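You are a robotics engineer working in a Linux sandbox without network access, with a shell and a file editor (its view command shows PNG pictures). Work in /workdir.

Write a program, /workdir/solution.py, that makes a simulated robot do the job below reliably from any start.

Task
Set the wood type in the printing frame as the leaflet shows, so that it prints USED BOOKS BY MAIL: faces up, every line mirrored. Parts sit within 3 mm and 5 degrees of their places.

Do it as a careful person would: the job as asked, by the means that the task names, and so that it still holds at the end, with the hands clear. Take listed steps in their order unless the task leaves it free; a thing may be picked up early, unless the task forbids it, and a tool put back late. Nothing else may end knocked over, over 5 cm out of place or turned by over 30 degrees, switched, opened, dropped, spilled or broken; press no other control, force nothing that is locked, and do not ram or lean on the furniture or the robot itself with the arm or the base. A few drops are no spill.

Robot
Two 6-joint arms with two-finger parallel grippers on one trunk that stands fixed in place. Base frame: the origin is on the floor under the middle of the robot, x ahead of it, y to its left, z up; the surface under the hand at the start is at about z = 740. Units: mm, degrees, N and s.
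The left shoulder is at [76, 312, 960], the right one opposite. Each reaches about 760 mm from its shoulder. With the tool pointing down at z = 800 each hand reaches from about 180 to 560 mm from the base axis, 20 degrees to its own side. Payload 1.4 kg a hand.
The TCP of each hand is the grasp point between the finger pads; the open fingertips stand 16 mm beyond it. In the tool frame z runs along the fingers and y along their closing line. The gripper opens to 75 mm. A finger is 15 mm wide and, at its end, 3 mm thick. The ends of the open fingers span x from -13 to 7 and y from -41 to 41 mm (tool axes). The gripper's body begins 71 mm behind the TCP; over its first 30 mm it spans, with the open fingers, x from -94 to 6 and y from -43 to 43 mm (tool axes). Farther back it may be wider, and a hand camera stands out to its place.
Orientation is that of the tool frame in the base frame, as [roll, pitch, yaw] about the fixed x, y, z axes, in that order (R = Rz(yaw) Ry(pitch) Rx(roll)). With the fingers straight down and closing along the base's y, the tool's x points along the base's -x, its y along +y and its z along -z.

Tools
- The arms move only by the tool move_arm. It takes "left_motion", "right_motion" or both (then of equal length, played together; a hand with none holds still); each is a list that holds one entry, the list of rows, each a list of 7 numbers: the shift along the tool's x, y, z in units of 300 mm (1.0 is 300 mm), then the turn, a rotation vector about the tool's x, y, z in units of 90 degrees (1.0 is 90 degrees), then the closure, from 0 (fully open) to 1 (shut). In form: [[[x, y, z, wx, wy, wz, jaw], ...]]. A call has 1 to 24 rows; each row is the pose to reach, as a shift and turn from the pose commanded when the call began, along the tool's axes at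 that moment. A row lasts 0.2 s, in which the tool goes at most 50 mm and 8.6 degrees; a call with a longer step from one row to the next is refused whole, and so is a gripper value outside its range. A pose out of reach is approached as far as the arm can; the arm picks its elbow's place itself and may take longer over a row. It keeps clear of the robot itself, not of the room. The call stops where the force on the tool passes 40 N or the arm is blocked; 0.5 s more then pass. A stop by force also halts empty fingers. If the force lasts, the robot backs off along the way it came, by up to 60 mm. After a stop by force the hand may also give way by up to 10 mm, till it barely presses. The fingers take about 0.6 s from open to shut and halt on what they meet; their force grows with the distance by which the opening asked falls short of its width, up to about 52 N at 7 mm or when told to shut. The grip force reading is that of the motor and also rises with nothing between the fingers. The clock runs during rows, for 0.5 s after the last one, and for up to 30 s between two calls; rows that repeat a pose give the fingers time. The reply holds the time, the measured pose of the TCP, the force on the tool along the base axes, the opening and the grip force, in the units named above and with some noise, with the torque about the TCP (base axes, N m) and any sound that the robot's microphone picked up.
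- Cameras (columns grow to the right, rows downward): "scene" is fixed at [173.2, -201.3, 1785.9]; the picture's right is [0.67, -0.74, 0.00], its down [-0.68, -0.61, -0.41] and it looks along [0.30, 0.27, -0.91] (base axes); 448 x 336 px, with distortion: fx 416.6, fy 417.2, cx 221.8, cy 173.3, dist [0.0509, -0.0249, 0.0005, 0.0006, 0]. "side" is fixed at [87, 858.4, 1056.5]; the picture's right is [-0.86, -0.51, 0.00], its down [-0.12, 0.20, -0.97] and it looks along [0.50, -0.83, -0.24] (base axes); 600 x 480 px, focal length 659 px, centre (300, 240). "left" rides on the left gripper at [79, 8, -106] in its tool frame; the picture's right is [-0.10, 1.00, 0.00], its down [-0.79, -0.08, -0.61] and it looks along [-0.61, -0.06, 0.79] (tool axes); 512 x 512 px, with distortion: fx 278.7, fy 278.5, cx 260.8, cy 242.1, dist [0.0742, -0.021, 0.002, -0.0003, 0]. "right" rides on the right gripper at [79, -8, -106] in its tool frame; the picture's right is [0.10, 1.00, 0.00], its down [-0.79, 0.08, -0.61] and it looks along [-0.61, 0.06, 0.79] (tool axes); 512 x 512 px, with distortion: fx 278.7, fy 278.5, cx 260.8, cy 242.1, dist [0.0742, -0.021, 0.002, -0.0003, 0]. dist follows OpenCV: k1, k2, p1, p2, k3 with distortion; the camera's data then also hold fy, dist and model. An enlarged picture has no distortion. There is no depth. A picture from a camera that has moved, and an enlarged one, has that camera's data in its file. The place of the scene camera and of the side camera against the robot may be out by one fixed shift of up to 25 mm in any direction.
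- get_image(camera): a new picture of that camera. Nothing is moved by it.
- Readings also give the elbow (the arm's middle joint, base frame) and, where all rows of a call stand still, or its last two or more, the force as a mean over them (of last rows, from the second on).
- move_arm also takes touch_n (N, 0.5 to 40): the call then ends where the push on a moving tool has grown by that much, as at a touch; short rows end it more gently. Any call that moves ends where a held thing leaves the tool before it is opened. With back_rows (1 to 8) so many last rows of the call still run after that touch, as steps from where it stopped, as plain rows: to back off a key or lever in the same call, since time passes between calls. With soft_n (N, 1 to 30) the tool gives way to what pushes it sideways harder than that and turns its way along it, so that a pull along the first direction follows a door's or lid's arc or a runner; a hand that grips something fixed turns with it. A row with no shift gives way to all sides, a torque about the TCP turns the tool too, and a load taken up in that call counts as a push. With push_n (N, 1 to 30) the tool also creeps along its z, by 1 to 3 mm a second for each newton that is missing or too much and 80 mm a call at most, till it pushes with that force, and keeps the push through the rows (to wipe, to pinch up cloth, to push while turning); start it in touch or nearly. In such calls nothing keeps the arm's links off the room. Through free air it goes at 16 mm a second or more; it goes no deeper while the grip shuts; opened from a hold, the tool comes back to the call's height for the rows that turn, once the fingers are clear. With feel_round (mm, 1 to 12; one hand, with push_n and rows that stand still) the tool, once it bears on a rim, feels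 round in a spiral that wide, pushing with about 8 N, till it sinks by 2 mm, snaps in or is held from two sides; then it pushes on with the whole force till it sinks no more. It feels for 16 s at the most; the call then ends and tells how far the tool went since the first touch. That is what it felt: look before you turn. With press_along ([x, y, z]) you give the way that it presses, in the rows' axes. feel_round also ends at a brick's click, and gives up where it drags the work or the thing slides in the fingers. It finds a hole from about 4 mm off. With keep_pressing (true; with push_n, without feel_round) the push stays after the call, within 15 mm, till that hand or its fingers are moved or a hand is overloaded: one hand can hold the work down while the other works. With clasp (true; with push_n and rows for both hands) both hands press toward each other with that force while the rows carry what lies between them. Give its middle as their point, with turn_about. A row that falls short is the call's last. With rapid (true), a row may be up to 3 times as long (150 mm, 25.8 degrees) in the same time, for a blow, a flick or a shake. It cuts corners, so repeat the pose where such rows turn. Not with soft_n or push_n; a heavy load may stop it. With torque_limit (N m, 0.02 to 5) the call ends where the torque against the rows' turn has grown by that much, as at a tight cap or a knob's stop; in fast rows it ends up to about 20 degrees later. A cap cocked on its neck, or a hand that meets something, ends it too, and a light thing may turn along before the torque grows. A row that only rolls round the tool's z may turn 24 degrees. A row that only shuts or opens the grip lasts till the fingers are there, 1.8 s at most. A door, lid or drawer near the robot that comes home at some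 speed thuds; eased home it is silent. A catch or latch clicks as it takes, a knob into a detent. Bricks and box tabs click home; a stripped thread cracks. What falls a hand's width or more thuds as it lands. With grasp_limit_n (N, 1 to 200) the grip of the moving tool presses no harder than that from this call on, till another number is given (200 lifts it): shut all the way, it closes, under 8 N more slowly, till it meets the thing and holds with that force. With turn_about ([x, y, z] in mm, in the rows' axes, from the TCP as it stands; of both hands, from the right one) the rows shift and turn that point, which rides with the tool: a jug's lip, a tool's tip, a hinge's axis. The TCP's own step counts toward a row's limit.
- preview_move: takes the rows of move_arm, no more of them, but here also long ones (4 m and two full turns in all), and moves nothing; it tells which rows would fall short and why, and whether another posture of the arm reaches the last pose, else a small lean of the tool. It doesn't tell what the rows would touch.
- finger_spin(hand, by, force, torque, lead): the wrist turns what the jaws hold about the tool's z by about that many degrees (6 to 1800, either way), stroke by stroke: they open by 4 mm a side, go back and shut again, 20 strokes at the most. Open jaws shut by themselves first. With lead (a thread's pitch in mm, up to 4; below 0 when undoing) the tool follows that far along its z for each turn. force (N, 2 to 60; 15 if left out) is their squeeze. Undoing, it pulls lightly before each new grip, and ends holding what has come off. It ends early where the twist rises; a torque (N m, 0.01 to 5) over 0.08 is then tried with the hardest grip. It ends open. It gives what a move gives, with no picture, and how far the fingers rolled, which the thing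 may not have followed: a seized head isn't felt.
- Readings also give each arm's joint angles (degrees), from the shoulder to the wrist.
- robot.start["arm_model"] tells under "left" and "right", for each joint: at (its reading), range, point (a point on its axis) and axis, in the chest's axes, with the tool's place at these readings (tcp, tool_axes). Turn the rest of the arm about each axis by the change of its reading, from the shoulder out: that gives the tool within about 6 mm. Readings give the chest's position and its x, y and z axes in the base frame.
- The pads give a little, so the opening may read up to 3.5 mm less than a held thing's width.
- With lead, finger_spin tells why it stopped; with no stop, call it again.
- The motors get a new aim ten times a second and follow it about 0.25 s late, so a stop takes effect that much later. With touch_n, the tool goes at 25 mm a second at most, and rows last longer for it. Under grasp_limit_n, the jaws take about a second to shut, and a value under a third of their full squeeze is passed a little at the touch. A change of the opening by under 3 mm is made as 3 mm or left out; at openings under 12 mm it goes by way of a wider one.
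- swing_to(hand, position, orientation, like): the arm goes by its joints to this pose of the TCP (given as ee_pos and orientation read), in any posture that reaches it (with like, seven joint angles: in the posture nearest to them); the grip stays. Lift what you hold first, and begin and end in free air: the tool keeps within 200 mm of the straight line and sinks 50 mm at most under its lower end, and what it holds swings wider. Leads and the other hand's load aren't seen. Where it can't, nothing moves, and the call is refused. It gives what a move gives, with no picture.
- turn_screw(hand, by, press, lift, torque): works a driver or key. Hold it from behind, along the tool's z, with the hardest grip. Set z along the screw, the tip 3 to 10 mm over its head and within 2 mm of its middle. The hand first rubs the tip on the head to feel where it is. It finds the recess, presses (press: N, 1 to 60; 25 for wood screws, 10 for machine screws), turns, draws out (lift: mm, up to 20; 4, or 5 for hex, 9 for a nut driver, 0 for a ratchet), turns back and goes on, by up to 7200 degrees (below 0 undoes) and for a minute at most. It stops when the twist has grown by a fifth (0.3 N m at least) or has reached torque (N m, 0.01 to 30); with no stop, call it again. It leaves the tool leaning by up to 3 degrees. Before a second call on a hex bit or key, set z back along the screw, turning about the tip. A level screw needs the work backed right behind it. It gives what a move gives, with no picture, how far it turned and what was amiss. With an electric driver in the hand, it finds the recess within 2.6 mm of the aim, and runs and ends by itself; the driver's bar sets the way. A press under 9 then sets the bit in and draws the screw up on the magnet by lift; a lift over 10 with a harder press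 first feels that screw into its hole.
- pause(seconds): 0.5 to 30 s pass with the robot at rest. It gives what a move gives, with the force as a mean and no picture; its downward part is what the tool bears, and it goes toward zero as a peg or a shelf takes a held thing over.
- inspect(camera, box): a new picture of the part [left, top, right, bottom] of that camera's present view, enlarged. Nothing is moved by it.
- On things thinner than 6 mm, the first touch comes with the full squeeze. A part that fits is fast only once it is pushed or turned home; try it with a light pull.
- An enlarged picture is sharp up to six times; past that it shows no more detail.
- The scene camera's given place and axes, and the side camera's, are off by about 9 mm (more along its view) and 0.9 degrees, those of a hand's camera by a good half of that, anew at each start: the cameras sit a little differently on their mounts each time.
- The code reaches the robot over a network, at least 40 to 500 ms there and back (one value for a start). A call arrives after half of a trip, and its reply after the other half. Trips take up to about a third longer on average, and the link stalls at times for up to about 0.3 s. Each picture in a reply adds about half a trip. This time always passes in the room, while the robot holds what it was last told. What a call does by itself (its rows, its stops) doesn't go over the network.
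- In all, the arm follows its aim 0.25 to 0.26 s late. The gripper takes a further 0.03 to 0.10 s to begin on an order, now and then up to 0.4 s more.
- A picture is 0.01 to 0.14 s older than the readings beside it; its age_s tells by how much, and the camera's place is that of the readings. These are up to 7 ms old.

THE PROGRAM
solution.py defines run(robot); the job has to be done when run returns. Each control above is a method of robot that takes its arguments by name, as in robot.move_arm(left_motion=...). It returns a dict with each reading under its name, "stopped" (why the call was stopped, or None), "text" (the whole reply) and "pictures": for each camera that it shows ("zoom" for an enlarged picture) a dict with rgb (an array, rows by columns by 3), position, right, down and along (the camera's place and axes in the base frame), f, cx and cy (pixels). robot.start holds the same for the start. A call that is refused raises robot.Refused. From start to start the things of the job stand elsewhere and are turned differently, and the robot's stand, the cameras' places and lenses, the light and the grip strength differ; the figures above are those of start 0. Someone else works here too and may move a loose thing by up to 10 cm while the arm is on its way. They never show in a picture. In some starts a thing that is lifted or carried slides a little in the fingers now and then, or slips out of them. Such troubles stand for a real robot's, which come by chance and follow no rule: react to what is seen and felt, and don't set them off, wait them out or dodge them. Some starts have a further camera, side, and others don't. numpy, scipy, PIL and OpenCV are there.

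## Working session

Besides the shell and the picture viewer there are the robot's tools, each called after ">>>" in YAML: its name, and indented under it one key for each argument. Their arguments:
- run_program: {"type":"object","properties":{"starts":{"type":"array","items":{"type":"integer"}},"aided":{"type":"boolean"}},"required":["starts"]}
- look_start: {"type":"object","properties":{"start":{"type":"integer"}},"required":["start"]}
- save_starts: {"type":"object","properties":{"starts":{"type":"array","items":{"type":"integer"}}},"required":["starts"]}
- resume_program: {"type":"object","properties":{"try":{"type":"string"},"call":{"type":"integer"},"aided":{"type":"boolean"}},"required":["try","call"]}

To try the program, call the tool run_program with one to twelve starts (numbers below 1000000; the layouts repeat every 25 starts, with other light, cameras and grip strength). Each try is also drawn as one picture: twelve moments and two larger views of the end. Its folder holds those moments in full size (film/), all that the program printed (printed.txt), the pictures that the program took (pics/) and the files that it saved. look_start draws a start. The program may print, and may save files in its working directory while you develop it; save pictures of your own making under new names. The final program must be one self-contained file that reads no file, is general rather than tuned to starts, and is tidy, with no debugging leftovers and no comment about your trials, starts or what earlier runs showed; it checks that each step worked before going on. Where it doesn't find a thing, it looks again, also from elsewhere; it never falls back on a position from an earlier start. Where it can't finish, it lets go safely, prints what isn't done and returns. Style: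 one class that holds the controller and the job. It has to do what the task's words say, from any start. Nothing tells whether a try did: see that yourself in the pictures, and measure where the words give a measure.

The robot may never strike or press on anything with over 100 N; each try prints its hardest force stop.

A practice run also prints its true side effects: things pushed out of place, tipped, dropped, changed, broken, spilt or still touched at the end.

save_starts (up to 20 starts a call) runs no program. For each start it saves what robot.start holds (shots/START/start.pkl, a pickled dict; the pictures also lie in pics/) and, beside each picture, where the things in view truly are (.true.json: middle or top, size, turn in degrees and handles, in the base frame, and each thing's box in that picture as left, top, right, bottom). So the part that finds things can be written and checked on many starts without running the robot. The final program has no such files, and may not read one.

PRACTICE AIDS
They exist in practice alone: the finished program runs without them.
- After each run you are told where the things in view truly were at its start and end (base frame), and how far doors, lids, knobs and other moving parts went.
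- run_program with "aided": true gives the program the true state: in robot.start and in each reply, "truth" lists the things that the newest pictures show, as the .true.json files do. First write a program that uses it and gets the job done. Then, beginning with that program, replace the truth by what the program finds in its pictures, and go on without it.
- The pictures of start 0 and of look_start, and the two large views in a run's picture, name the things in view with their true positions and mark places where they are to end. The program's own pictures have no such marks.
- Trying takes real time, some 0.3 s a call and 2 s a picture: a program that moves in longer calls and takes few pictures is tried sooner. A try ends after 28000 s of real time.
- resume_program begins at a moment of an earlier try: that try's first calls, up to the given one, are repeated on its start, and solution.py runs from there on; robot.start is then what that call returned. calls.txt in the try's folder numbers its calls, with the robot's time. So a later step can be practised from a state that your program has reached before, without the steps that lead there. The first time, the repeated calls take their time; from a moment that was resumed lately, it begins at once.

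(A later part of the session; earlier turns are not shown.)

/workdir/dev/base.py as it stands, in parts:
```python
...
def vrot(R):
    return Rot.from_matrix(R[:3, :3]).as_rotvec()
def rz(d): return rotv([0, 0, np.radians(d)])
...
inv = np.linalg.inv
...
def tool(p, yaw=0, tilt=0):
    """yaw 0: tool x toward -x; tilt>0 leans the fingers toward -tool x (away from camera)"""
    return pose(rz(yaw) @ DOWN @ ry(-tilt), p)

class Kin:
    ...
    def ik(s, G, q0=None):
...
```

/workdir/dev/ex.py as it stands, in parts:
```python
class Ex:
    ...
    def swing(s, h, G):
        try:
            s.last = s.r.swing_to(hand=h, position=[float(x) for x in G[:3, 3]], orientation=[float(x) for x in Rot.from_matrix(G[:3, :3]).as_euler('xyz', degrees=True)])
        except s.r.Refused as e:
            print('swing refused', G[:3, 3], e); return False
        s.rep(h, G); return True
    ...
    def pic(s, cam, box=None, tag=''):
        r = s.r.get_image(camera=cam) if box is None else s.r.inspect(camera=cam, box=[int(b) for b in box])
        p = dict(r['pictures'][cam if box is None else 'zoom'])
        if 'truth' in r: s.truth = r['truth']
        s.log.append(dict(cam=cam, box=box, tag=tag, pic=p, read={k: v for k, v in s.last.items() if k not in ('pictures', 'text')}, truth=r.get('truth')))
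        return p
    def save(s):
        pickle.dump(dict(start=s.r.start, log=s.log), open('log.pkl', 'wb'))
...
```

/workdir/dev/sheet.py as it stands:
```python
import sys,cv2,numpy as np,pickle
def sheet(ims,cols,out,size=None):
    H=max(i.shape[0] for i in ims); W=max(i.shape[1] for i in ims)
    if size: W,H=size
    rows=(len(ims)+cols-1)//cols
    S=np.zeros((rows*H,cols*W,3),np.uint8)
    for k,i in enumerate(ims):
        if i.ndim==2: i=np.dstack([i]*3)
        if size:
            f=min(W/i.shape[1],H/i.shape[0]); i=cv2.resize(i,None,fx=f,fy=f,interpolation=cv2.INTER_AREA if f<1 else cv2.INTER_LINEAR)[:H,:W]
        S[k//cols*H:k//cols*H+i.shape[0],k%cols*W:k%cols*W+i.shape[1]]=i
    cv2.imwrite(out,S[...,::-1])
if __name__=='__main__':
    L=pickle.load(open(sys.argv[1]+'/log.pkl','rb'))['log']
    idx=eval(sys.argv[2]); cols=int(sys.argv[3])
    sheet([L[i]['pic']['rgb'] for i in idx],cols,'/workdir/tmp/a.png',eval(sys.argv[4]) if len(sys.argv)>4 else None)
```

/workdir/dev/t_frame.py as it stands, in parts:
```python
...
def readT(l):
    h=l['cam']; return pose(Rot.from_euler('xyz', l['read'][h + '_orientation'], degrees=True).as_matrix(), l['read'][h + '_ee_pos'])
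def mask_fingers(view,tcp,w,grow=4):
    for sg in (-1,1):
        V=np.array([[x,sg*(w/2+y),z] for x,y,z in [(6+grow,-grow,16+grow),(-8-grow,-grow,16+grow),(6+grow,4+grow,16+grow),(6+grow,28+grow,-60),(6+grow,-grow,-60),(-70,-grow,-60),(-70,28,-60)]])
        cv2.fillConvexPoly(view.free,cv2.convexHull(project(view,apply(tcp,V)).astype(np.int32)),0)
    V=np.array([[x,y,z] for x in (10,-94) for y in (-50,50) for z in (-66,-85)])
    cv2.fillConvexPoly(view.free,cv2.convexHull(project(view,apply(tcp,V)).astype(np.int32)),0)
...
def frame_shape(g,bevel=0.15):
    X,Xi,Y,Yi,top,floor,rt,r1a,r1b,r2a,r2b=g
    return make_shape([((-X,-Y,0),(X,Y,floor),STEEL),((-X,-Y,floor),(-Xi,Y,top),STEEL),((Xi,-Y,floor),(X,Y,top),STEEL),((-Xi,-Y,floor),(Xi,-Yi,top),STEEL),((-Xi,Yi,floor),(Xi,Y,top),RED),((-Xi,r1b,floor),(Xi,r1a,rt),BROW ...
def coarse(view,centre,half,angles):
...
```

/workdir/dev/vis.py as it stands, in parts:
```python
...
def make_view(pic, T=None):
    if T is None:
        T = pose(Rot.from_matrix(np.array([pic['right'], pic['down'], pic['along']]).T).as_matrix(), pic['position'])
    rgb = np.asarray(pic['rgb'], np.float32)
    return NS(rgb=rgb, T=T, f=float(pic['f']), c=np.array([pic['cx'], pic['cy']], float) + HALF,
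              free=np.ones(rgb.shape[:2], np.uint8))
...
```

View /workdir/tmp/a.png

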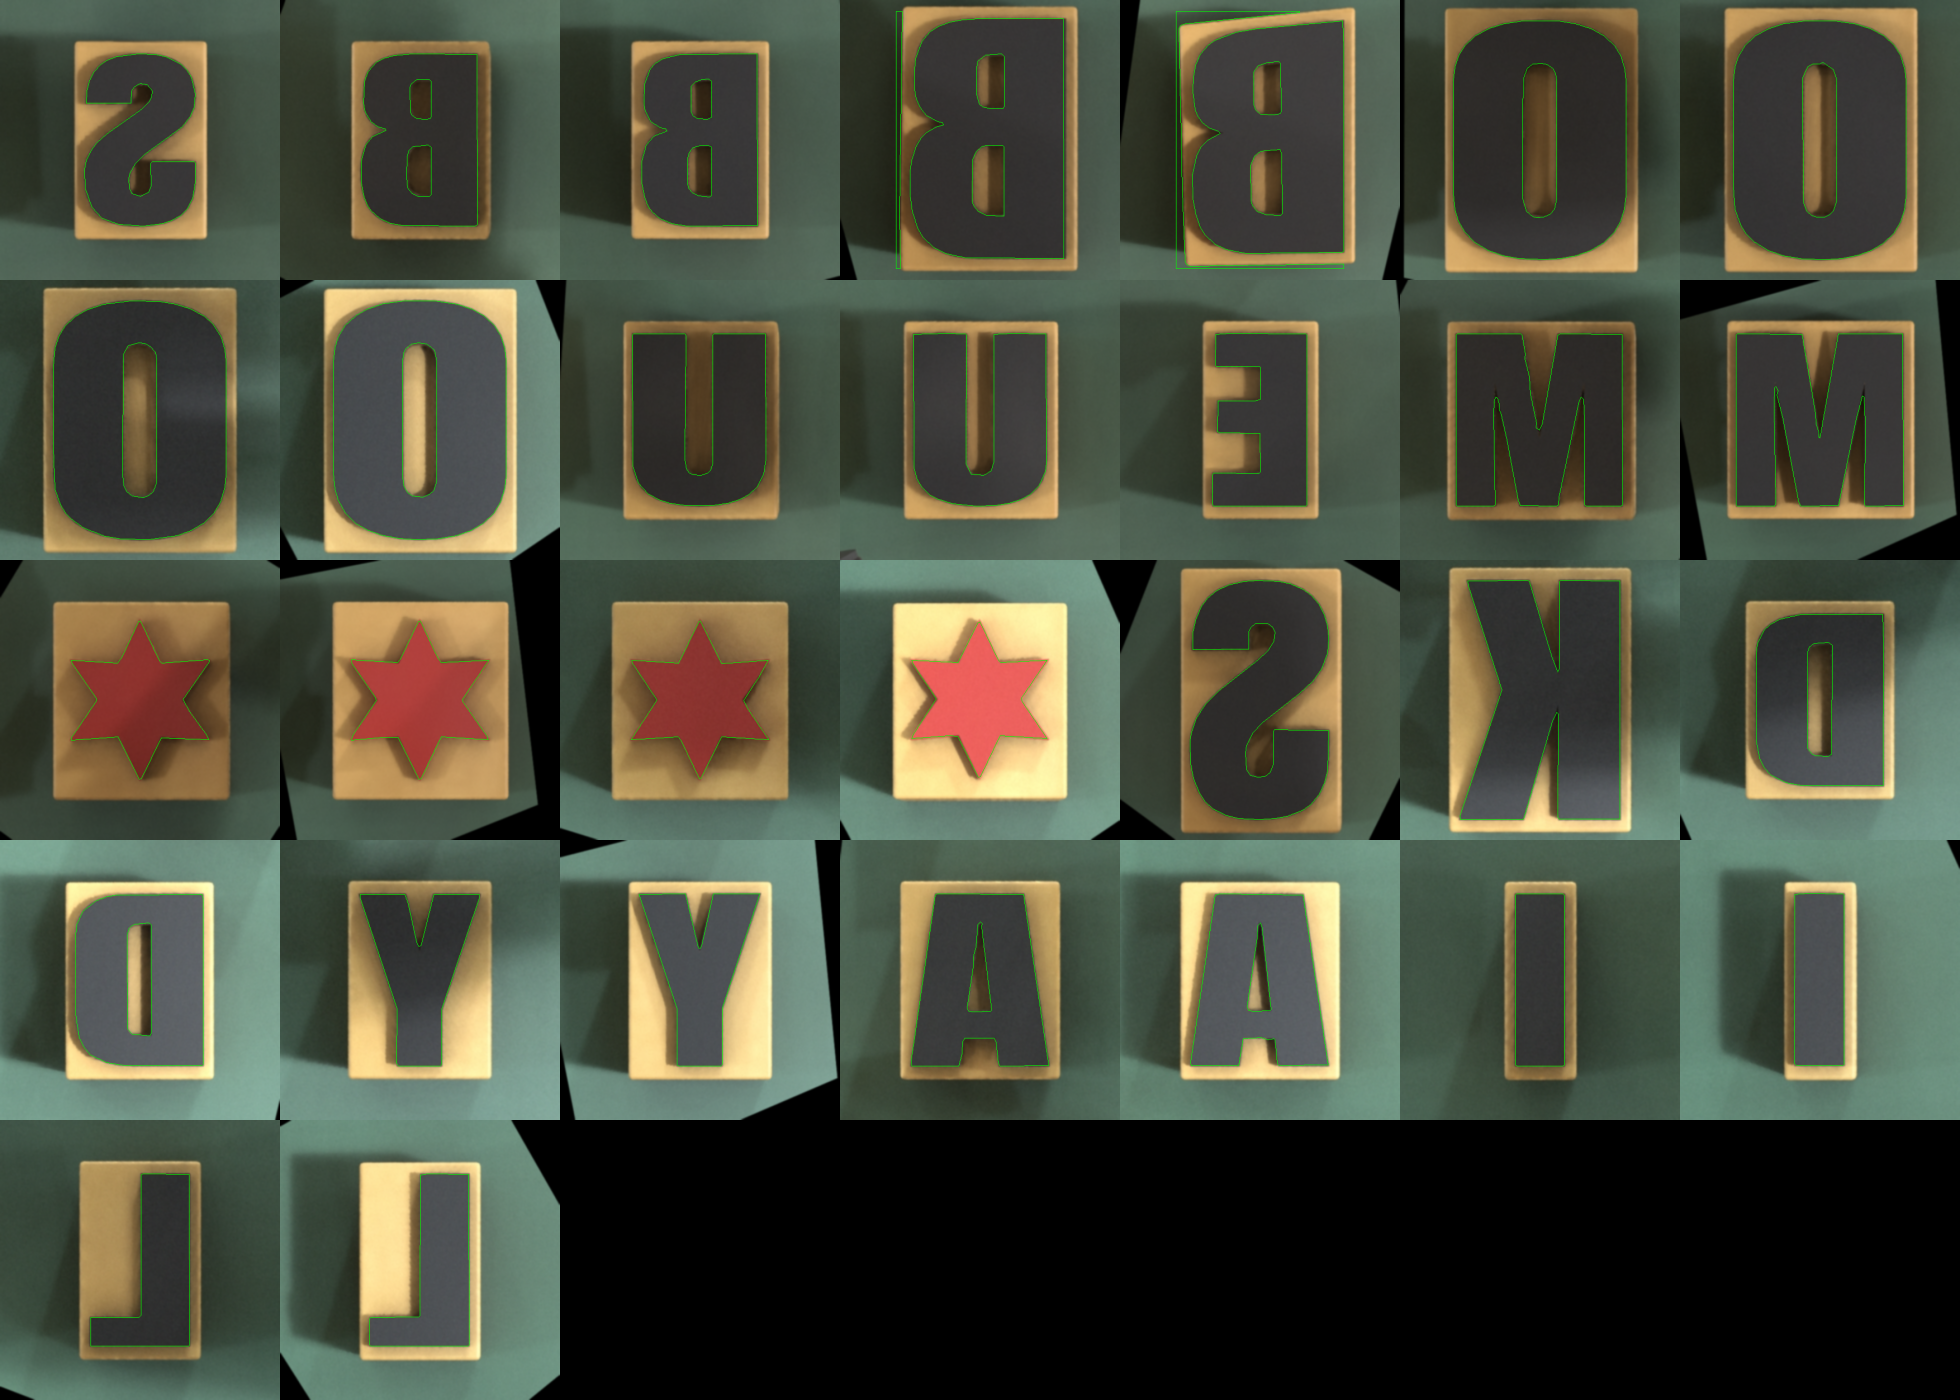

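```bash
cd /workdir; cat > dev/t_glyph2.py <<'EOF'
import pickle,numpy as np,cv2,sys
sys.path.insert(0,'/workdir/dev')
from sheet import sheet
M=pickle.load(open('/workdir/tmp/gm.pkl','rb'))
W=dict(s=24,b=25,B=32,O=35,u=28,e=21,m=34,S=29,K=33,d=27,y=26,a=29,i=13,l=22); W['*']=32
pick=dict(S=0,b=1,O=3,u=1,e=0,m=1,K=0,d=1,y=1,a=1,i=1,l=1); pick['*']=1
G={}
for n,k in pick.items():
    m=M[n][k]; d=48 if n.isupper() else 36
    big=cv2.resize(cv2.GaussianBlur(m.astype(np.float32),(0,0),.8),None,fx=4,fy=4)>.5
    cs,_=cv2.findContours(big.astype(np.uint8),cv2.RETR_LIST,cv2.CHAIN_APPROX_NONE)
    tol=4*(2.6 if n in 'SbOud' else 6)
    P=[(cv2.approxPolyDP(c,tol,True)[:,0]+.5)/40-25.05 for c in cs if cv2.contourArea(c)>4000][::-1]
    P=[np.round(p/[(W[n]-4)/2,(d-5)/2]*100).astype(int) for p in P]
    print(n.upper(),[' '.join(f'{x},{y}' for x,y in p) for p in P])
EOF
python3 dev/t_glyph2.py
```

```text
S ['-31,-99 -67,-91 -86,-78 -96,-65 -100,-53 -99,-28 -91,-15 -77,-3 11,41 20,49 21,56 17,61 11,63 -6,64 -16,56 -16,42 -96,42 -96,56 -84,78 -75,85 -62,91 -23,99 23,99 43,97 62,92 85,80 97,61 97,39 88,26 75,15 -9,-27 -19,-38 -19,-58 -14,-62 -3,-64 7,-63 14,-61 19,-53 19,-26 24,-24 98,-25 97,-58 85,-79 74,-87 62,-92 22,-99']
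B ['-68,-91 -89,-76 -99,-49 -99,-25 -92,-6 -78,5 -57,11 -83,21 -94,34 -95,64 -85,82 -64,94 -34,99 97,99 98,-99 -21,-100 -46,-97', '16,-66 20,-63 20,-9 1,-7 -12,-9 -19,-16 -21,-51 -12,-61', '-3,25 13,24 20,27 17,69 0,69 -11,66 -15,62 -15,33 -11,28']
O ['-42,-96 -61,-92 -75,-86 -90,-73 -98,-57 -100,-44 -100,48 -94,69 -86,79 -74,87 -42,97 -18,99 17,99 43,96 61,92 74,87 86,79 94,70 98,59 100,-46 94,-66 85,-78 74,-86 59,-92 42,-96 6,-100', '3,-64 15,-59 19,-50 19,49 16,59 8,63 -1,64 -10,63 -15,60 -20,49 -20,-48 -15,-60 -9,-63']
U ['-75,-87 -93,-69 -99,-55 -99,99 -51,100 -20,98 -21,-50 -13,-62 5,-64 16,-59 21,-48 21,99 98,99 99,-49 98,-59 88,-76 76,-85 62,-92 23,-99 -39,-97']
E ['-98,-99 -98,-61 -3,-62 0,-16 -90,-13 -88,22 0,24 0,61 -92,62 -93,99 97,99 99,-98']
M ['-99,-99 -100,99 -21,99 0,-20 22,99 99,99 99,-99 53,-98 51,27 22,-99 -23,-99 -53,38 -52,-96']
K ['-98,-100 -48,8 -89,99 -13,99 22,24 24,99 99,99 99,-99 23,-99 21,-11 -20,-99']
D ['-78,-87 -95,-66 -100,-39 -99,63 -89,79 -68,92 -36,98 97,99 98,-98 -25,-99 -51,-96', '16,-64 18,-60 17,63 13,66 -13,62 -20,51 -19,-56 -12,-62']
Y ['-35,-99 -38,-33 -99,99 -24,99 0,37 22,99 97,100 37,-33 36,-98']
A ['-98,-99 -64,98 61,98 98,-98 27,-99 21,-69 -24,-68 -30,-99', '-16,-35 16,-34 0,66']
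I ['-92,-99 -101,98 90,100 96,-97']
L ['-98,-99 -98,-66 0,-64 1,98 96,99 98,-98']
* ['-1,-92 -28,-44 -88,-46 -56,0 -88,46 -28,44 0,91 27,44 88,45 55,0 87,-46 27,-43']
```

```bash
cd /workdir; cat > dev/e5.py <<'EOF'
def run(robot):
    e = Ex(robot); h='left'
    G = tool([370, 40, 800], -60)
    e.swing(h, tool([370, 40, 860], -60)); C = tool([370, 40, 860], -60)
    rec=[]
    def to(N, hold=0, pic=True):
        nonlocal C
        D = inv(C)@N; v=np.degrees(vrot(D)); t=D[:3,3]
        n=int(max(1,np.ceil(np.linalg.norm(t)/20),np.ceil(np.linalg.norm(v)/5)))
        rows=[[float(x) for x in [*(t*k/n/300),*(v*k/n/90),.5]] for k in range(1,n+1)]
        e.last=robot.move_arm(left_motion=[rows+rows[-1:]*hold]); C=N
        if pic:
            e.pic(h,[20,0,500,480],'frame'); e.log[-1]['cmd']=C.copy()
    to(G)
    to(G,hold=5)
    for ax in range(4):
        for s in [1,2,3,4,5,6,7,8,7,6,5,4,3,2,1,0]:
            N=G.copy()
            if ax<3: N[ax,3]+=s*.8
            else: N[:3,:3]=rz(s*.4)@N[:3,:3]
            to(N)
    e.save()
EOF
cat dev/base.py dev/ex.py dev/e5.py > solution.py
```

```text
(no output)
```

>>> resume_program:
  try: "runs/006_start0"
  call: 41

```text
start 0: the program ran to its end; ended at 117 s after 133 calls; force stops 0; side effects: none; picture: runs/009_start0/film.png
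truly, at the start (base frame, mm): printing frame middle [530.0, 22.0, 749.0], turned 3.0 degrees; star block middle [635.0, 320.0, 756.0], turned -89.0 degrees; letter u block middle [555.0, 320.0, 756.0], turned -91.0 degrees; letter s block middle [475.0, 248.0, 756.0], turned -90.0 degrees; letter e block middle [555.0, 392.0, 756.0], turned -88.0 degrees; letter d block middle [475.0, -260.0, 756.0], turned -89.0 degrees; star block middle [635.0, -188.0, 756.0], turned -89.0 degrees; large letter b block middle [475.0, 392.0, 756.0], turned -87.0 degrees; large letter o block middle [555.0, -188.0, 756.0], turned -94.0 degrees; large letter o block middle [555.0, 248.0, 756.0], turned -95.0 degrees; large letter k block middle [475.0, -332.0, 756.0], turned -86.0 degrees; large letter s block middle [635.0, 392.0, 756.0], turned -89.0 degrees; letter b block middle [475.0, 320.0, 756.0], turned -87.0 degrees; letter y block middle [475.0, -188.0, 756.0], turned -92.0 degrees; blank block middle [528.0, -275.0, 754.0], turned 12.0 degrees; letter m block middle [635.0, 248.0, 756.0], turned -93.0 degrees
truly, at the end (base frame, mm): printing frame middle [394.0, 15.0, 749.0], turned -4.0 degrees; star block middle [635.0, 320.0, 756.0], turned -89.0 degrees; letter u block middle [555.0, 320.0, 756.0], turned -91.0 degrees; letter s block middle [475.0, 248.0, 756.0], turned -90.0 degrees; letter e block middle [555.0, 392.0, 756.0], turned -88.0 degrees; letter d block middle [475.0, -260.0, 756.0], turned -89.0 degrees; star block middle [635.0, -188.0, 756.0], turned -89.0 degrees; large letter b block middle [475.0, 392.0, 756.0], turned -87.0 degrees; large letter o block middle [555.0, -188.0, 756.0], turned -94.0 degrees; large letter o block middle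 [555.0, 248.0, 756.0], turned -95.0 degrees; large letter k block middle [475.0, -332.0, 756.0], turned -86.0 degrees; large letter s block middle [635.0, 392.0, 756.0], turned -89.0 degrees; letter b block middle [475.0, 320.0, 756.0], turned -87.0 degrees; letter y block middle [475.0, -188.0, 756.0], turned -92.0 degrees; blank block middle [528.0, -275.0, 754.0], turned 12.0 degrees; letter m block middle [635.0, 248.0, 756.0], turned -93.0 degrees
go left [370.  40. 860.] err [ 0.8 -0.6  1. ] [-0.2 -0.3 -0.2] F [-1.4, 1.0, -0.6] w 44.8 0.1 None t 45.3
```

```bash
cd /workdir; cat > dev/t_stick.py <<'EOF'
exec(open('/workdir/dev/t_frame.py').read().split("if __name__")[0])
D=pickle.load(open('/workdir/runs/009_start0/log.pkl','rb')); L=D['log']
K=Kin(pickle.load(open('/workdir/shots/0/start.pkl','rb'))['arm_model']['left'])
g=np.array([97,82.9,91,76.95,19,7,19,40.3,24.3,-24.3,-40.3]); sh=frame_shape(g)
T=None
for l in L:
    v=make_view(l['pic']); R=readT(l); mask_fingers(v,R,38,8)
    if T is None:
        s,T=coarse(v,np.array([394,15.]),50,np.arange(-20,13,4)); T=fit(v,NS(shape=sh,T=T),[20,20,10,4,4,8],reach=10).T
        T=fit(v,NS(shape=sh,T=T),[20,20,10,4,4,8],reach=3).T; T0=T; R0=R
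    f=fit(v,NS(shape=sh,T=T),[20,20,10,4,4,8],reach=3); T=f.T
    true=T0@inv(T)@R
    q=np.radians(np.array(l['read']['left_joint angles'])[[0,1,3,4,5,6]])
    qc=K.ik(l['cmd'],q); qm=K.ik(R,q)
    d=lambda A,B:np.r_[A[:3,3]-B[:3,3],np.degrees(vrot(A@inv(B)))]
    print(d(l['cmd'],L[0]['cmd'])[[0,1,2,5]],'read',d(R,L[0]['cmd']),'true-read',d(true,R),'dq',np.degrees(qc-qm),l['read']['left_wrist_force'],round(f.score,2))
EOF
python3 dev/t_stick.py
```

```text
[ 0.  0.  0. -0.] read [ 0.5  -0.5   0.5  -0.04 -0.14  0.  ] true-read [-0.  0.  0. -0. -0.  0.] dq [-0.03  0.01  0.12 -0.   -0.06 -0.03] [-0.4, -0.3, -0.7] 0.9
[ 0.  0.  0. -0.] read [ 0.4 -0.4  0.6 -0.   0.  -0. ] true-read [-0.06 -0.03 -0.07 -0.   -0.02 -0.  ] dq [-0.   -0.07  0.27 -0.2  -0.   -0.  ] [-0.6, -0.3, -0.8] 0.91
[ 0.8  0.   0.  -0. ] read [ 1.1 -0.5  0.3 -0.   0.   0.1] true-read [ 0.03  0.21 -0.16  0.05  0.02 -0.01] dq [-0.01 -0.1   0.26 -0.16 -0.   -0.11] [-1.3, 0.6, 0.0] 0.89
[ 1.6  0.   0.  -0. ] read [ 1.2  -0.6   0.3  -0.09 -0.05  0.1 ] true-read [-0.01  0.23 -0.14  0.06  0.06 -0.02] dq [-0.07  0.09 -0.08  0.08  0.03 -0.17] [-0.9, 0.9, -0.3] 0.89
[ 2.4  0.   0.  -0. ] read [ 2.2 -0.5  0.  -0.   0.   0.1] true-read [-0.05  0.19 -0.19  0.06  0.04 -0.01] dq [-0.06 -0.05  0.08 -0.04 -0.   -0.16] [-0.6, 0.9, 0.2] 0.9
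[ 3.2  0.   0.  -0. ] read [ 3.1  -1.2   0.5  -0.04 -0.14  0.1 ] true-read [-0.03  0.18 -0.11  0.02  0.06  0.01] dq [-0.14  0.    0.13 -0.01 -0.06 -0.24] [-0.3, 0.1, -0.1] 0.92
[ 4.  0.  0. -0.] read [ 3.9  -1.1  -0.4  -0.04 -0.14  0.1 ] true-read [-0.06  0.27 -0.06  0.07  0.07 -0.03] dq [-0.13 -0.06  0.04  0.15 -0.06 -0.23] [0.0, 0.7, 0.0] 0.89
[ 4.8  0.   0.  -0. ] read [ 4.6  -0.9   0.2  -0.04 -0.14  0.1 ] true-read [ 0.02  0.45 -0.04  0.08  0.06  0.01] dq [-0.12  0.04 -0.    0.09 -0.06 -0.22] [0.4, 0.5, 0.7] 0.89
[ 5.6  0.   0.  -0. ] read [ 5.6  -0.7   0.2  -0.04 -0.14  0.1 ] true-read [-0.    0.1  -0.05  0.05  0.06 -0.01] dq [-0.08  0.03  0.    0.09 -0.06 -0.18] [-0.8, 1.0, 1.0] 0.89
[ 6.4  0.   0.  -0. ] read [ 6.3  -0.8   0.4  -0.04 -0.14  0.1 ] true-read [-0.08  0.23 -0.4   0.05  0.03  0.03] dq [-0.1   0.06  0.02  0.06 -0.06 -0.2 ] [-1.5, -0.1, -0.7] 0.89
[ 5.6  0.   0.  -0. ] read [ 5.9  -0.9   0.2  -0.12 -0.19  0.1 ] true-read [-0.01  0.42 -0.32  0.08  0.11  0.02] dq [-0.06  0.05 -0.01  0.18 -0.03 -0.16] [0.5, -0.7, 0.9] 0.89
[ 4.8  0.   0.  -0. ] read [ 4.7   0.3  -0.4   0.09  0.05  0.1 ] true-read [-0.05  0.62 -0.77  0.09  0.14  0.03] dq [ 0.02 -0.08  0.02 -0.04 -0.03 -0.08] [0.8, -0.7, 0.0] 0.91
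[ 4.  0.  0. -0.] read [ 4.6   0.4  -0.4   0.09  0.05  0.1 ] true-read [-0.02  0.66 -0.72  0.08  0.14  0.02] dq [ 0.09 -0.18  0.21 -0.13 -0.03 -0.01] [0.7, -0.2, -0.2] 0.91
[ 3.2  0.   0.  -0. ] read [ 2.9   0.5  -1.    0.17  0.1  -0.  ] true-read [ 0.53  1.44 -0.7   0.11  0.12  0.12] dq [-0.   -0.16  0.01 -0.04 -0.06 -0.  ] [0.8, -0.1, 0.4] 0.91
[ 2.4  0.   0.  -0. ] read [ 1.8   0.7  -0.7   0.17  0.1  -0.1 ] true-read [ 0.76  1.7  -0.73  0.11  0.15  0.19] dq [-0.02 -0.05 -0.12 -0.02 -0.06  0.08] [1.2, -1.2, -1.0] 0.9
[ 1.6  0.   0.  -0. ] read [ 1.7   0.8  -0.8   0.17  0.1  -0.1 ] true-read [ 0.84  1.72 -0.71  0.08  0.14  0.2 ] dq [ 0.05 -0.16  0.05 -0.09 -0.06  0.15] [1.0, 0.1, 1.4] 0.91
[ 0.8  0.   0.  -0. ] read [ 1.    0.6  -0.3   0.17  0.1  -0.1 ] true-read [ 0.99  2.02 -0.77  0.1   0.16  0.22] dq [ 0.04 -0.16  0.17 -0.21 -0.06  0.14] [1.1, -1.2, -0.6] 0.91
[ 0.  0.  0. -0.] read [-0.1   0.9  -0.6   0.17  0.1  -0.1 ] true-read [ 1.13  2.   -0.62  0.11  0.17  0.21] dq [ 0.04 -0.09 -0.02 -0.08 -0.06  0.14] [0.8, 0.4, 0.2] 0.9
[ 0.   0.8  0.  -0. ] read [-0.7   1.7  -0.5   0.21  0.24 -0.1 ] true-read [ 0.78  1.44 -0.23  0.11  0.07  0.19] dq [ 0.02 -0.11  0.02 -0.22  0.    0.12] [-0.8, -0.5, -0.1] 0.9
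[ 0.   1.6  0.  -0. ] read [-0.7   1.6  -0.5   0.12  0.19 -0.1 ] true-read [ 0.81  1.43 -0.4   0.14  0.14  0.17] dq [-0.06 -0.14  0.1  -0.18  0.03  0.04] [-0.6, -0.2, -1.0] 0.91
[ 0.   2.4  0.  -0. ] read [-0.4   2.9  -1.    0.17  0.1  -0.  ] true-read [ 0.1   0.76 -0.53  0.14  0.13  0.09] dq [-0.01 -0.15 -0.02 -0.02 -0.06 -0.01] [0.8, -0.5, -0.1] 0.91
[ 0.   3.2  0.  -0. ] read [-0.4   3.7  -0.5   0.17  0.1   0.1 ] true-read [-0.22  0.24 -0.63  0.11  0.12 -0.01] dq [ 0.   -0.1   0.03 -0.11 -0.06 -0.1 ] [0.4, 0.3, -0.5] 0.9
[ 0.  4.  0. -0.] read [-0.5   3.7  -0.6   0.17  0.1   0.1 ] true-read [-0.18  0.24 -0.56  0.13  0.16 -0.02] dq [-0.09 -0.21  0.2  -0.18 -0.06 -0.19] [1.0, -0.3, -0.8] 0.91
[ 0.   4.8  0.  -0. ] read [-0.5   4.7  -0.9   0.17  0.1   0.1 ] true-read [-0.46  0.15 -0.19  0.11  0.18 -0.03] dq [-0.07 -0.21  0.12 -0.1  -0.06 -0.17] [1.3, -1.2, 0.5] 0.89
[ 0.   5.6  0.  -0. ] read [-0.7   5.5  -0.6   0.17  0.1   0.1 ] true-read [-0.57  0.01 -0.43  0.11  0.13 -0.06] dq [-0.08 -0.15  0.09 -0.13 -0.06 -0.18] [1.0, 0.0, -0.8] 0.91
[ 0.   6.4  0.  -0. ] read [-0.9   6.5   0.    0.17  0.1   0.1 ] true-read [-0.72 -0.06 -0.6   0.12  0.14 -0.06] dq [-0.08 -0.03  0.02 -0.18 -0.06 -0.18] [0.4, -0.9, -0.5] 0.92
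[ 0.   5.6  0.  -0. ] read [-0.8   6.   -0.3   0.17  0.1   0.1 ] true-read [-0.55  0.18 -0.41  0.15  0.14 -0.02] dq [-0.04 -0.03 -0.05 -0.1  -0.06 -0.14] [0.2, -1.2, 0.5] 0.9
[ 0.   4.8  0.  -0. ] read [-0.3  5.  -0.1  0.  -0.  -0. ] true-read [-0.03  0.71 -0.47  0.08  0.1   0.05] dq [-0.01  0.07 -0.15  0.08  0.   -0.01] [-1.0, 1.0, -0.2] 0.89
[ 0.  4.  0. -0.] read [ 0.4   4.1   0.4  -0.04 -0.14  0.  ] true-read [ 0.04  0.66 -0.17  0.09  0.08  0.09] dq [ 0.02  0.11 -0.08  0.1  -0.06  0.02] [-0.8, -0.3, -1.0] 0.92
[ 0.   3.2  0.  -0. ] read [ 0.5   3.4   0.5  -0.12 -0.19  0.  ] true-read [ 0.94  1.32 -0.19  0.07  0.04  0.2 ] dq [ 0.05  0.21 -0.22  0.23 -0.03  0.05] [-1.2, -1.1, 0.0] 0.92
[ 0.   2.4  0.  -0. ] read [ 0.2   2.6   0.2  -0.04 -0.14 -0.1 ] true-read [ 1.32  1.85 -0.28  0.09  0.07  0.25] dq [ 0.    0.14 -0.19  0.18 -0.06  0.1 ] [-0.9, 0.7, 0.4] 0.89
[ 0.   1.6  0.  -0. ] read [ 0.4   1.9   0.5  -0.12 -0.19 -0.1 ] true-read [ 1.16  1.62 -0.41  0.05  0.08  0.29] dq [ 0.04  0.25 -0.29  0.26 -0.03  0.14] [-0.5, 0.2, -0.1] 0.91
[ 0.   0.8  0.  -0. ] read [ 0.2   1.1   1.   -0.12 -0.19 -0.1 ] true-read [ 1.3   1.9  -0.18  0.1   0.07  0.28] dq [ 0.02  0.32 -0.31  0.21 -0.03  0.12] [-0.8, 0.4, 0.7] 0.9
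[ 0.  0.  0. -0.] read [-0.1   0.2   0.6  -0.04 -0.14 -0.1 ] true-read [ 1.17  1.87 -0.14  0.1   0.05  0.28] dq [-0.02  0.23 -0.25  0.15 -0.06  0.08] [-0.8, 0.7, 0.0] 0.91
[ 0.   0.   0.8 -0. ] read [ 0.4   0.1   1.1  -0.04 -0.14 -0.1 ] true-read [ 1.15  1.78 -0.02  0.07  0.07  0.26] dq [ 0.01  0.11 -0.1   0.12 -0.06  0.11] [-0.7, 0.6, -0.2] 0.9
[ 0.   0.   1.6 -0. ] read [ 0.7  -0.4   1.9  -0.12 -0.19 -0.1 ] true-read [ 1.1   1.49 -0.3   0.07  0.06  0.23] dq [ 0.    0.08 -0.03  0.17 -0.03  0.1 ] [-1.0, 0.8, -0.2] 0.9
[ 0.   0.   2.4 -0. ] read [ 0.7  -0.7   2.4  -0.04 -0.14 -0.1 ] true-read [ 1.55  1.76 -0.12  0.02  0.08  0.26] dq [-0.04 -0.09  0.18  0.03 -0.06  0.06] [-1.4, 1.1, 0.5] 0.9
[ 0.   0.   3.2 -0. ] read [ 0.6  -0.6   2.7  -0.04 -0.14 -0.1 ] true-read [ 1.48  1.75 -0.41  0.04  0.05  0.27] dq [-0.04 -0.1   0.09  0.14 -0.06  0.06] [1.1, -0.4, 0.1] 0.9
[ 0.  0.  4. -0.] read [ 0.5  -0.2   2.9  -0.09 -0.05 -0.1 ] true-read [ 1.31  1.64 -0.66  0.11  0.11  0.23] dq [ 0.03 -0.11 -0.05  0.25  0.03  0.13] [0.3, -0.5, -0.3] 0.92
[ 0.   0.   4.8 -0. ] read [ 0.2  0.4  4.3  0.  -0.  -0. ] true-read [ 1.14  1.57 -0.51  0.12  0.04  0.2 ] dq [ 0.06 -0.02 -0.09  0.11  0.    0.06] [0.6, -0.6, -0.1] 0.9
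[ 0.   0.   5.6 -0. ] read [ 0.1  0.4  4.3  0.  -0.  -0. ] true-read [ 1.12  1.57 -0.47  0.11  0.04  0.21] dq [ 0.05 -0.08 -0.18  0.26  0.    0.05] [0.3, -1.0, 0.0] 0.91
[ 0.   0.   6.4 -0. ] read [ 0.   0.3  5.1  0.  -0.  -0. ] true-read [ 1.11  1.58 -0.77  0.09  0.04  0.22] dq [ 0.03 -0.07 -0.18  0.26 -0.    0.03] [0.1, 0.1, -1.3] 0.93
[ 0.   0.   5.6 -0. ] read [ 0.1  0.3  5.2  0.  -0.  -0. ] true-read [ 1.1   1.52 -0.76  0.11  0.03  0.2 ] dq [ 0.04 -0.01 -0.08  0.09 -0.    0.04] [-0.1, -0.2, -1.1] 0.92
[ 0.   0.   4.8 -0. ] read [ 0.2  0.3  5.   0.  -0.  -0. ] true-read [ 1.04  1.47 -0.5   0.15  0.06  0.18] dq [ 0.05  0.03 -0.   -0.02 -0.    0.05] [-0.2, -0.7, -0.6] 0.91
[ 0.  0.  4. -0.] read [ 0.1 -0.1  4.1  0.  -0.  -0.1] true-read [ 1.2   1.83 -0.2   0.08  0.06  0.25] dq [-0.01 -0.02  0.05 -0.04 -0.    0.09] [-0.4, 0.2, 1.6] 0.92
[ 0.   0.   3.2 -0. ] read [ 0.  -0.1  4.3  0.  -0.  -0.1] true-read [ 1.14  1.85 -0.19  0.06  0.04  0.25] dq [-0.02  0.09  0.1  -0.19 -0.    0.08] [-0.3, 0.1, 0.3] 0.94
[ 0.   0.   2.4 -0. ] read [ 0.1  0.   3.   0.  -0.  -0. ] true-read [ 1.09  1.48 -0.06  0.06  0.07  0.22] dq [ 0.01  0.04  0.08 -0.12  0.    0.01] [0.3, -0.5, -0.7] 0.91
[ 0.   0.   1.6 -0. ] read [ 0.2  0.3  2.4  0.  -0.  -0. ] true-read [ 1.04  1.57 -0.13  0.06  0.06  0.2 ] dq [ 0.05  0.08  0.04 -0.13 -0.    0.05] [-0.1, -1.2, 0.2] 0.9
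[ 0.   0.   0.8 -0. ] read [ 0.1  0.3  2.4  0.  -0.  -0. ] true-read [ 0.99  1.47 -0.16  0.08  0.03  0.21] dq [ 0.04  0.17  0.07 -0.25 -0.    0.04] [0.3, 0.5, 0.2] 0.91
[ 0.  0.  0. -0.] read [ 0.2  0.3  1.   0.  -0.  -0. ] true-read [ 1.05  1.51 -0.32  0.1   0.06  0.18] dq [ 0.05  0.1   0.06 -0.16 -0.    0.05] [0.5, -0.8, 0.1] 0.9
[0.  0.  0.  0.4] read [ 0.1  0.5  1.   0.  -0.   0.3] true-read [ 0.86  1.19 -0.12  0.07  0.05  0.17] dq [ 0.05  0.15 -0.04 -0.12 -0.    0.15] [0.1, 0.1, -0.2] 0.91
[0.  0.  0.  0.8] read [ 0.   0.5  1.  -0.   0.   0.7] true-read [ 0.56  1.15 -0.13  0.05  0.05  0.12] dq [ 0.04  0.17 -0.07 -0.1  -0.    0.14] [-0.7, 0.6, -0.3] 0.92
[0.  0.  0.  1.2] read [-0.1  0.6  0.9  0.  -0.   1. ] true-read [ 0.74  0.95 -0.21  0.04  0.07  0.1 ] dq [ 0.03  0.2  -0.14 -0.06 -0.    0.23] [-0.7, -0.3, -0.1] 0.9
[0.  0.  0.  1.6] read [-0.2  0.6  0.9  0.  -0.   1.3] true-read [ 0.6   0.74 -0.4   0.07  0.09  0.07] dq [ 0.01  0.22 -0.18 -0.04 -0.    0.31] [0.5, 0.0, 0.4] 0.9
[0. 0. 0. 2.] read [ 0.2  0.   0.5  0.  -0.   1.6] true-read [ 0.54  0.71 -0.27  0.03  0.05  0.08] dq [-0.02  0.03  0.06 -0.1   0.    0.38] [-1.1, 0.8, 0.2] 0.9
[0.  0.  0.  2.4] read [-0.9   0.8  -0.4   0.09  0.05  2.1 ] true-read [ 0.31  0.26 -0.44  0.05  0.08 -0.02] dq [-0.04  0.14 -0.38  0.14 -0.03  0.26] [0.4, -0.3, 0.0] 0.89
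[0.  0.  0.  2.8] read [-0.1   0.    0.1   0.09  0.05  2.4 ] true-read [ 0.6   0.62 -0.54  0.    0.05  0.02] dq [-0.06 -0.05  0.1  -0.14 -0.03  0.34] [-1.3, 0.7, 0.4] 0.89
[0.  0.  0.  3.2] read [-0.2 -0.2  0.3  0.  -0.   3. ] true-read [ 0.44  0.25 -0.57  0.02  0.02  0.  ] dq [-0.06  0.04 -0.   -0.04 -0.    0.14] [0.5, -0.1, 0.2] 0.9
[0.  0.  0.  2.8] read [-0.3 -0.2  0.3  0.  -0.   2.9] true-read [ 0.66  0.39 -0.63  0.04  0.06  0.04] dq [-0.04  0.04 -0.01 -0.04  0.   -0.14] [0.1, 0.4, 0.4] 0.89
[0.  0.  0.  2.4] read [-0.4 -0.4  0.3  0.  -0.   2.6] true-read [ 0.75  1.04 -0.36  0.03  0.03  0.12] dq [-0.05  0.03  0.03 -0.05  0.   -0.25] [0.5, -0.8, -0.3] 0.89
[0. 0. 0. 2.] read [ 0.  -0.1  0.3  0.  -0.   2.2] true-read [ 0.6   0.54 -0.26  0.06  0.04  0.11] dq [ 0.01  0.    0.07 -0.07  0.   -0.19] [0.6, 0.8, -0.5] 0.9
[0.  0.  0.  1.6] read [ 0.  -0.3  0.2  0.  -0.   1.8] true-read [ 0.77  1.07 -0.45  0.07  0.01  0.18] dq [-0.01 -0.03  0.11 -0.08  0.   -0.21] [0.5, -0.9, 0.4] 0.9
[0.  0.  0.  1.2] read [-0.1 -0.4  0.2 -0.   0.   1.4] true-read [ 1.3   1.26 -0.39  0.02  0.11  0.22] dq [-0.03 -0.03  0.11 -0.08  0.   -0.23] [0.1, 0.1, -0.6] 0.91
[0.  0.  0.  0.8] read [-0.1 -0.5  0.2  0.  -0.   1.1] true-read [ 1.31  1.47 -0.33  0.03  0.08  0.27] dq [-0.03 -0.05  0.15 -0.09  0.   -0.33] [0.4, 0.5, -0.6] 0.88
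[0.  0.  0.  0.4] read [ 0.4 -0.1  0.2 -0.   0.   0.6] true-read [ 0.86  1.4  -0.38  0.07  0.06  0.21] dq [ 0.04 -0.07  0.18 -0.11  0.   -0.16] [0.3, -0.4, -0.6] 0.91
[ 0.  0.  0. -0.] read [ 0.4 -0.2  0.2 -0.   0.   0.3] true-read [ 1.32  1.48 -0.62  0.01  0.08  0.26] dq [ 0.04 -0.09  0.22 -0.13  0.   -0.26] [0.5, -0.4, 0.0] 0.9
```

```bash
cd /workdir; grep "^go" runs/003_start1/printed.txt | head -20; python3 - <<'EOF'
import sys; sys.path.insert(0,'dev')
from sheet import sheet
import cv2,glob
ims=[cv2.imread(glob.glob(f'shots/{k}/pics/*scene.png')[0])[...,::-1] for k in range(12)]
sheet(ims,4,'tmp/a.png')
ims=[cv2.imread(g)[...,::-1] for k in range(12) for g in glob.glob(f'shots/{k}/pics/*side.png')]
print(len(ims)); sheet(ims[:6],3,'tmp/b.png')
EOF
```

```text
12grep: runs/003_start1/printed.txt: No such file or directory
```

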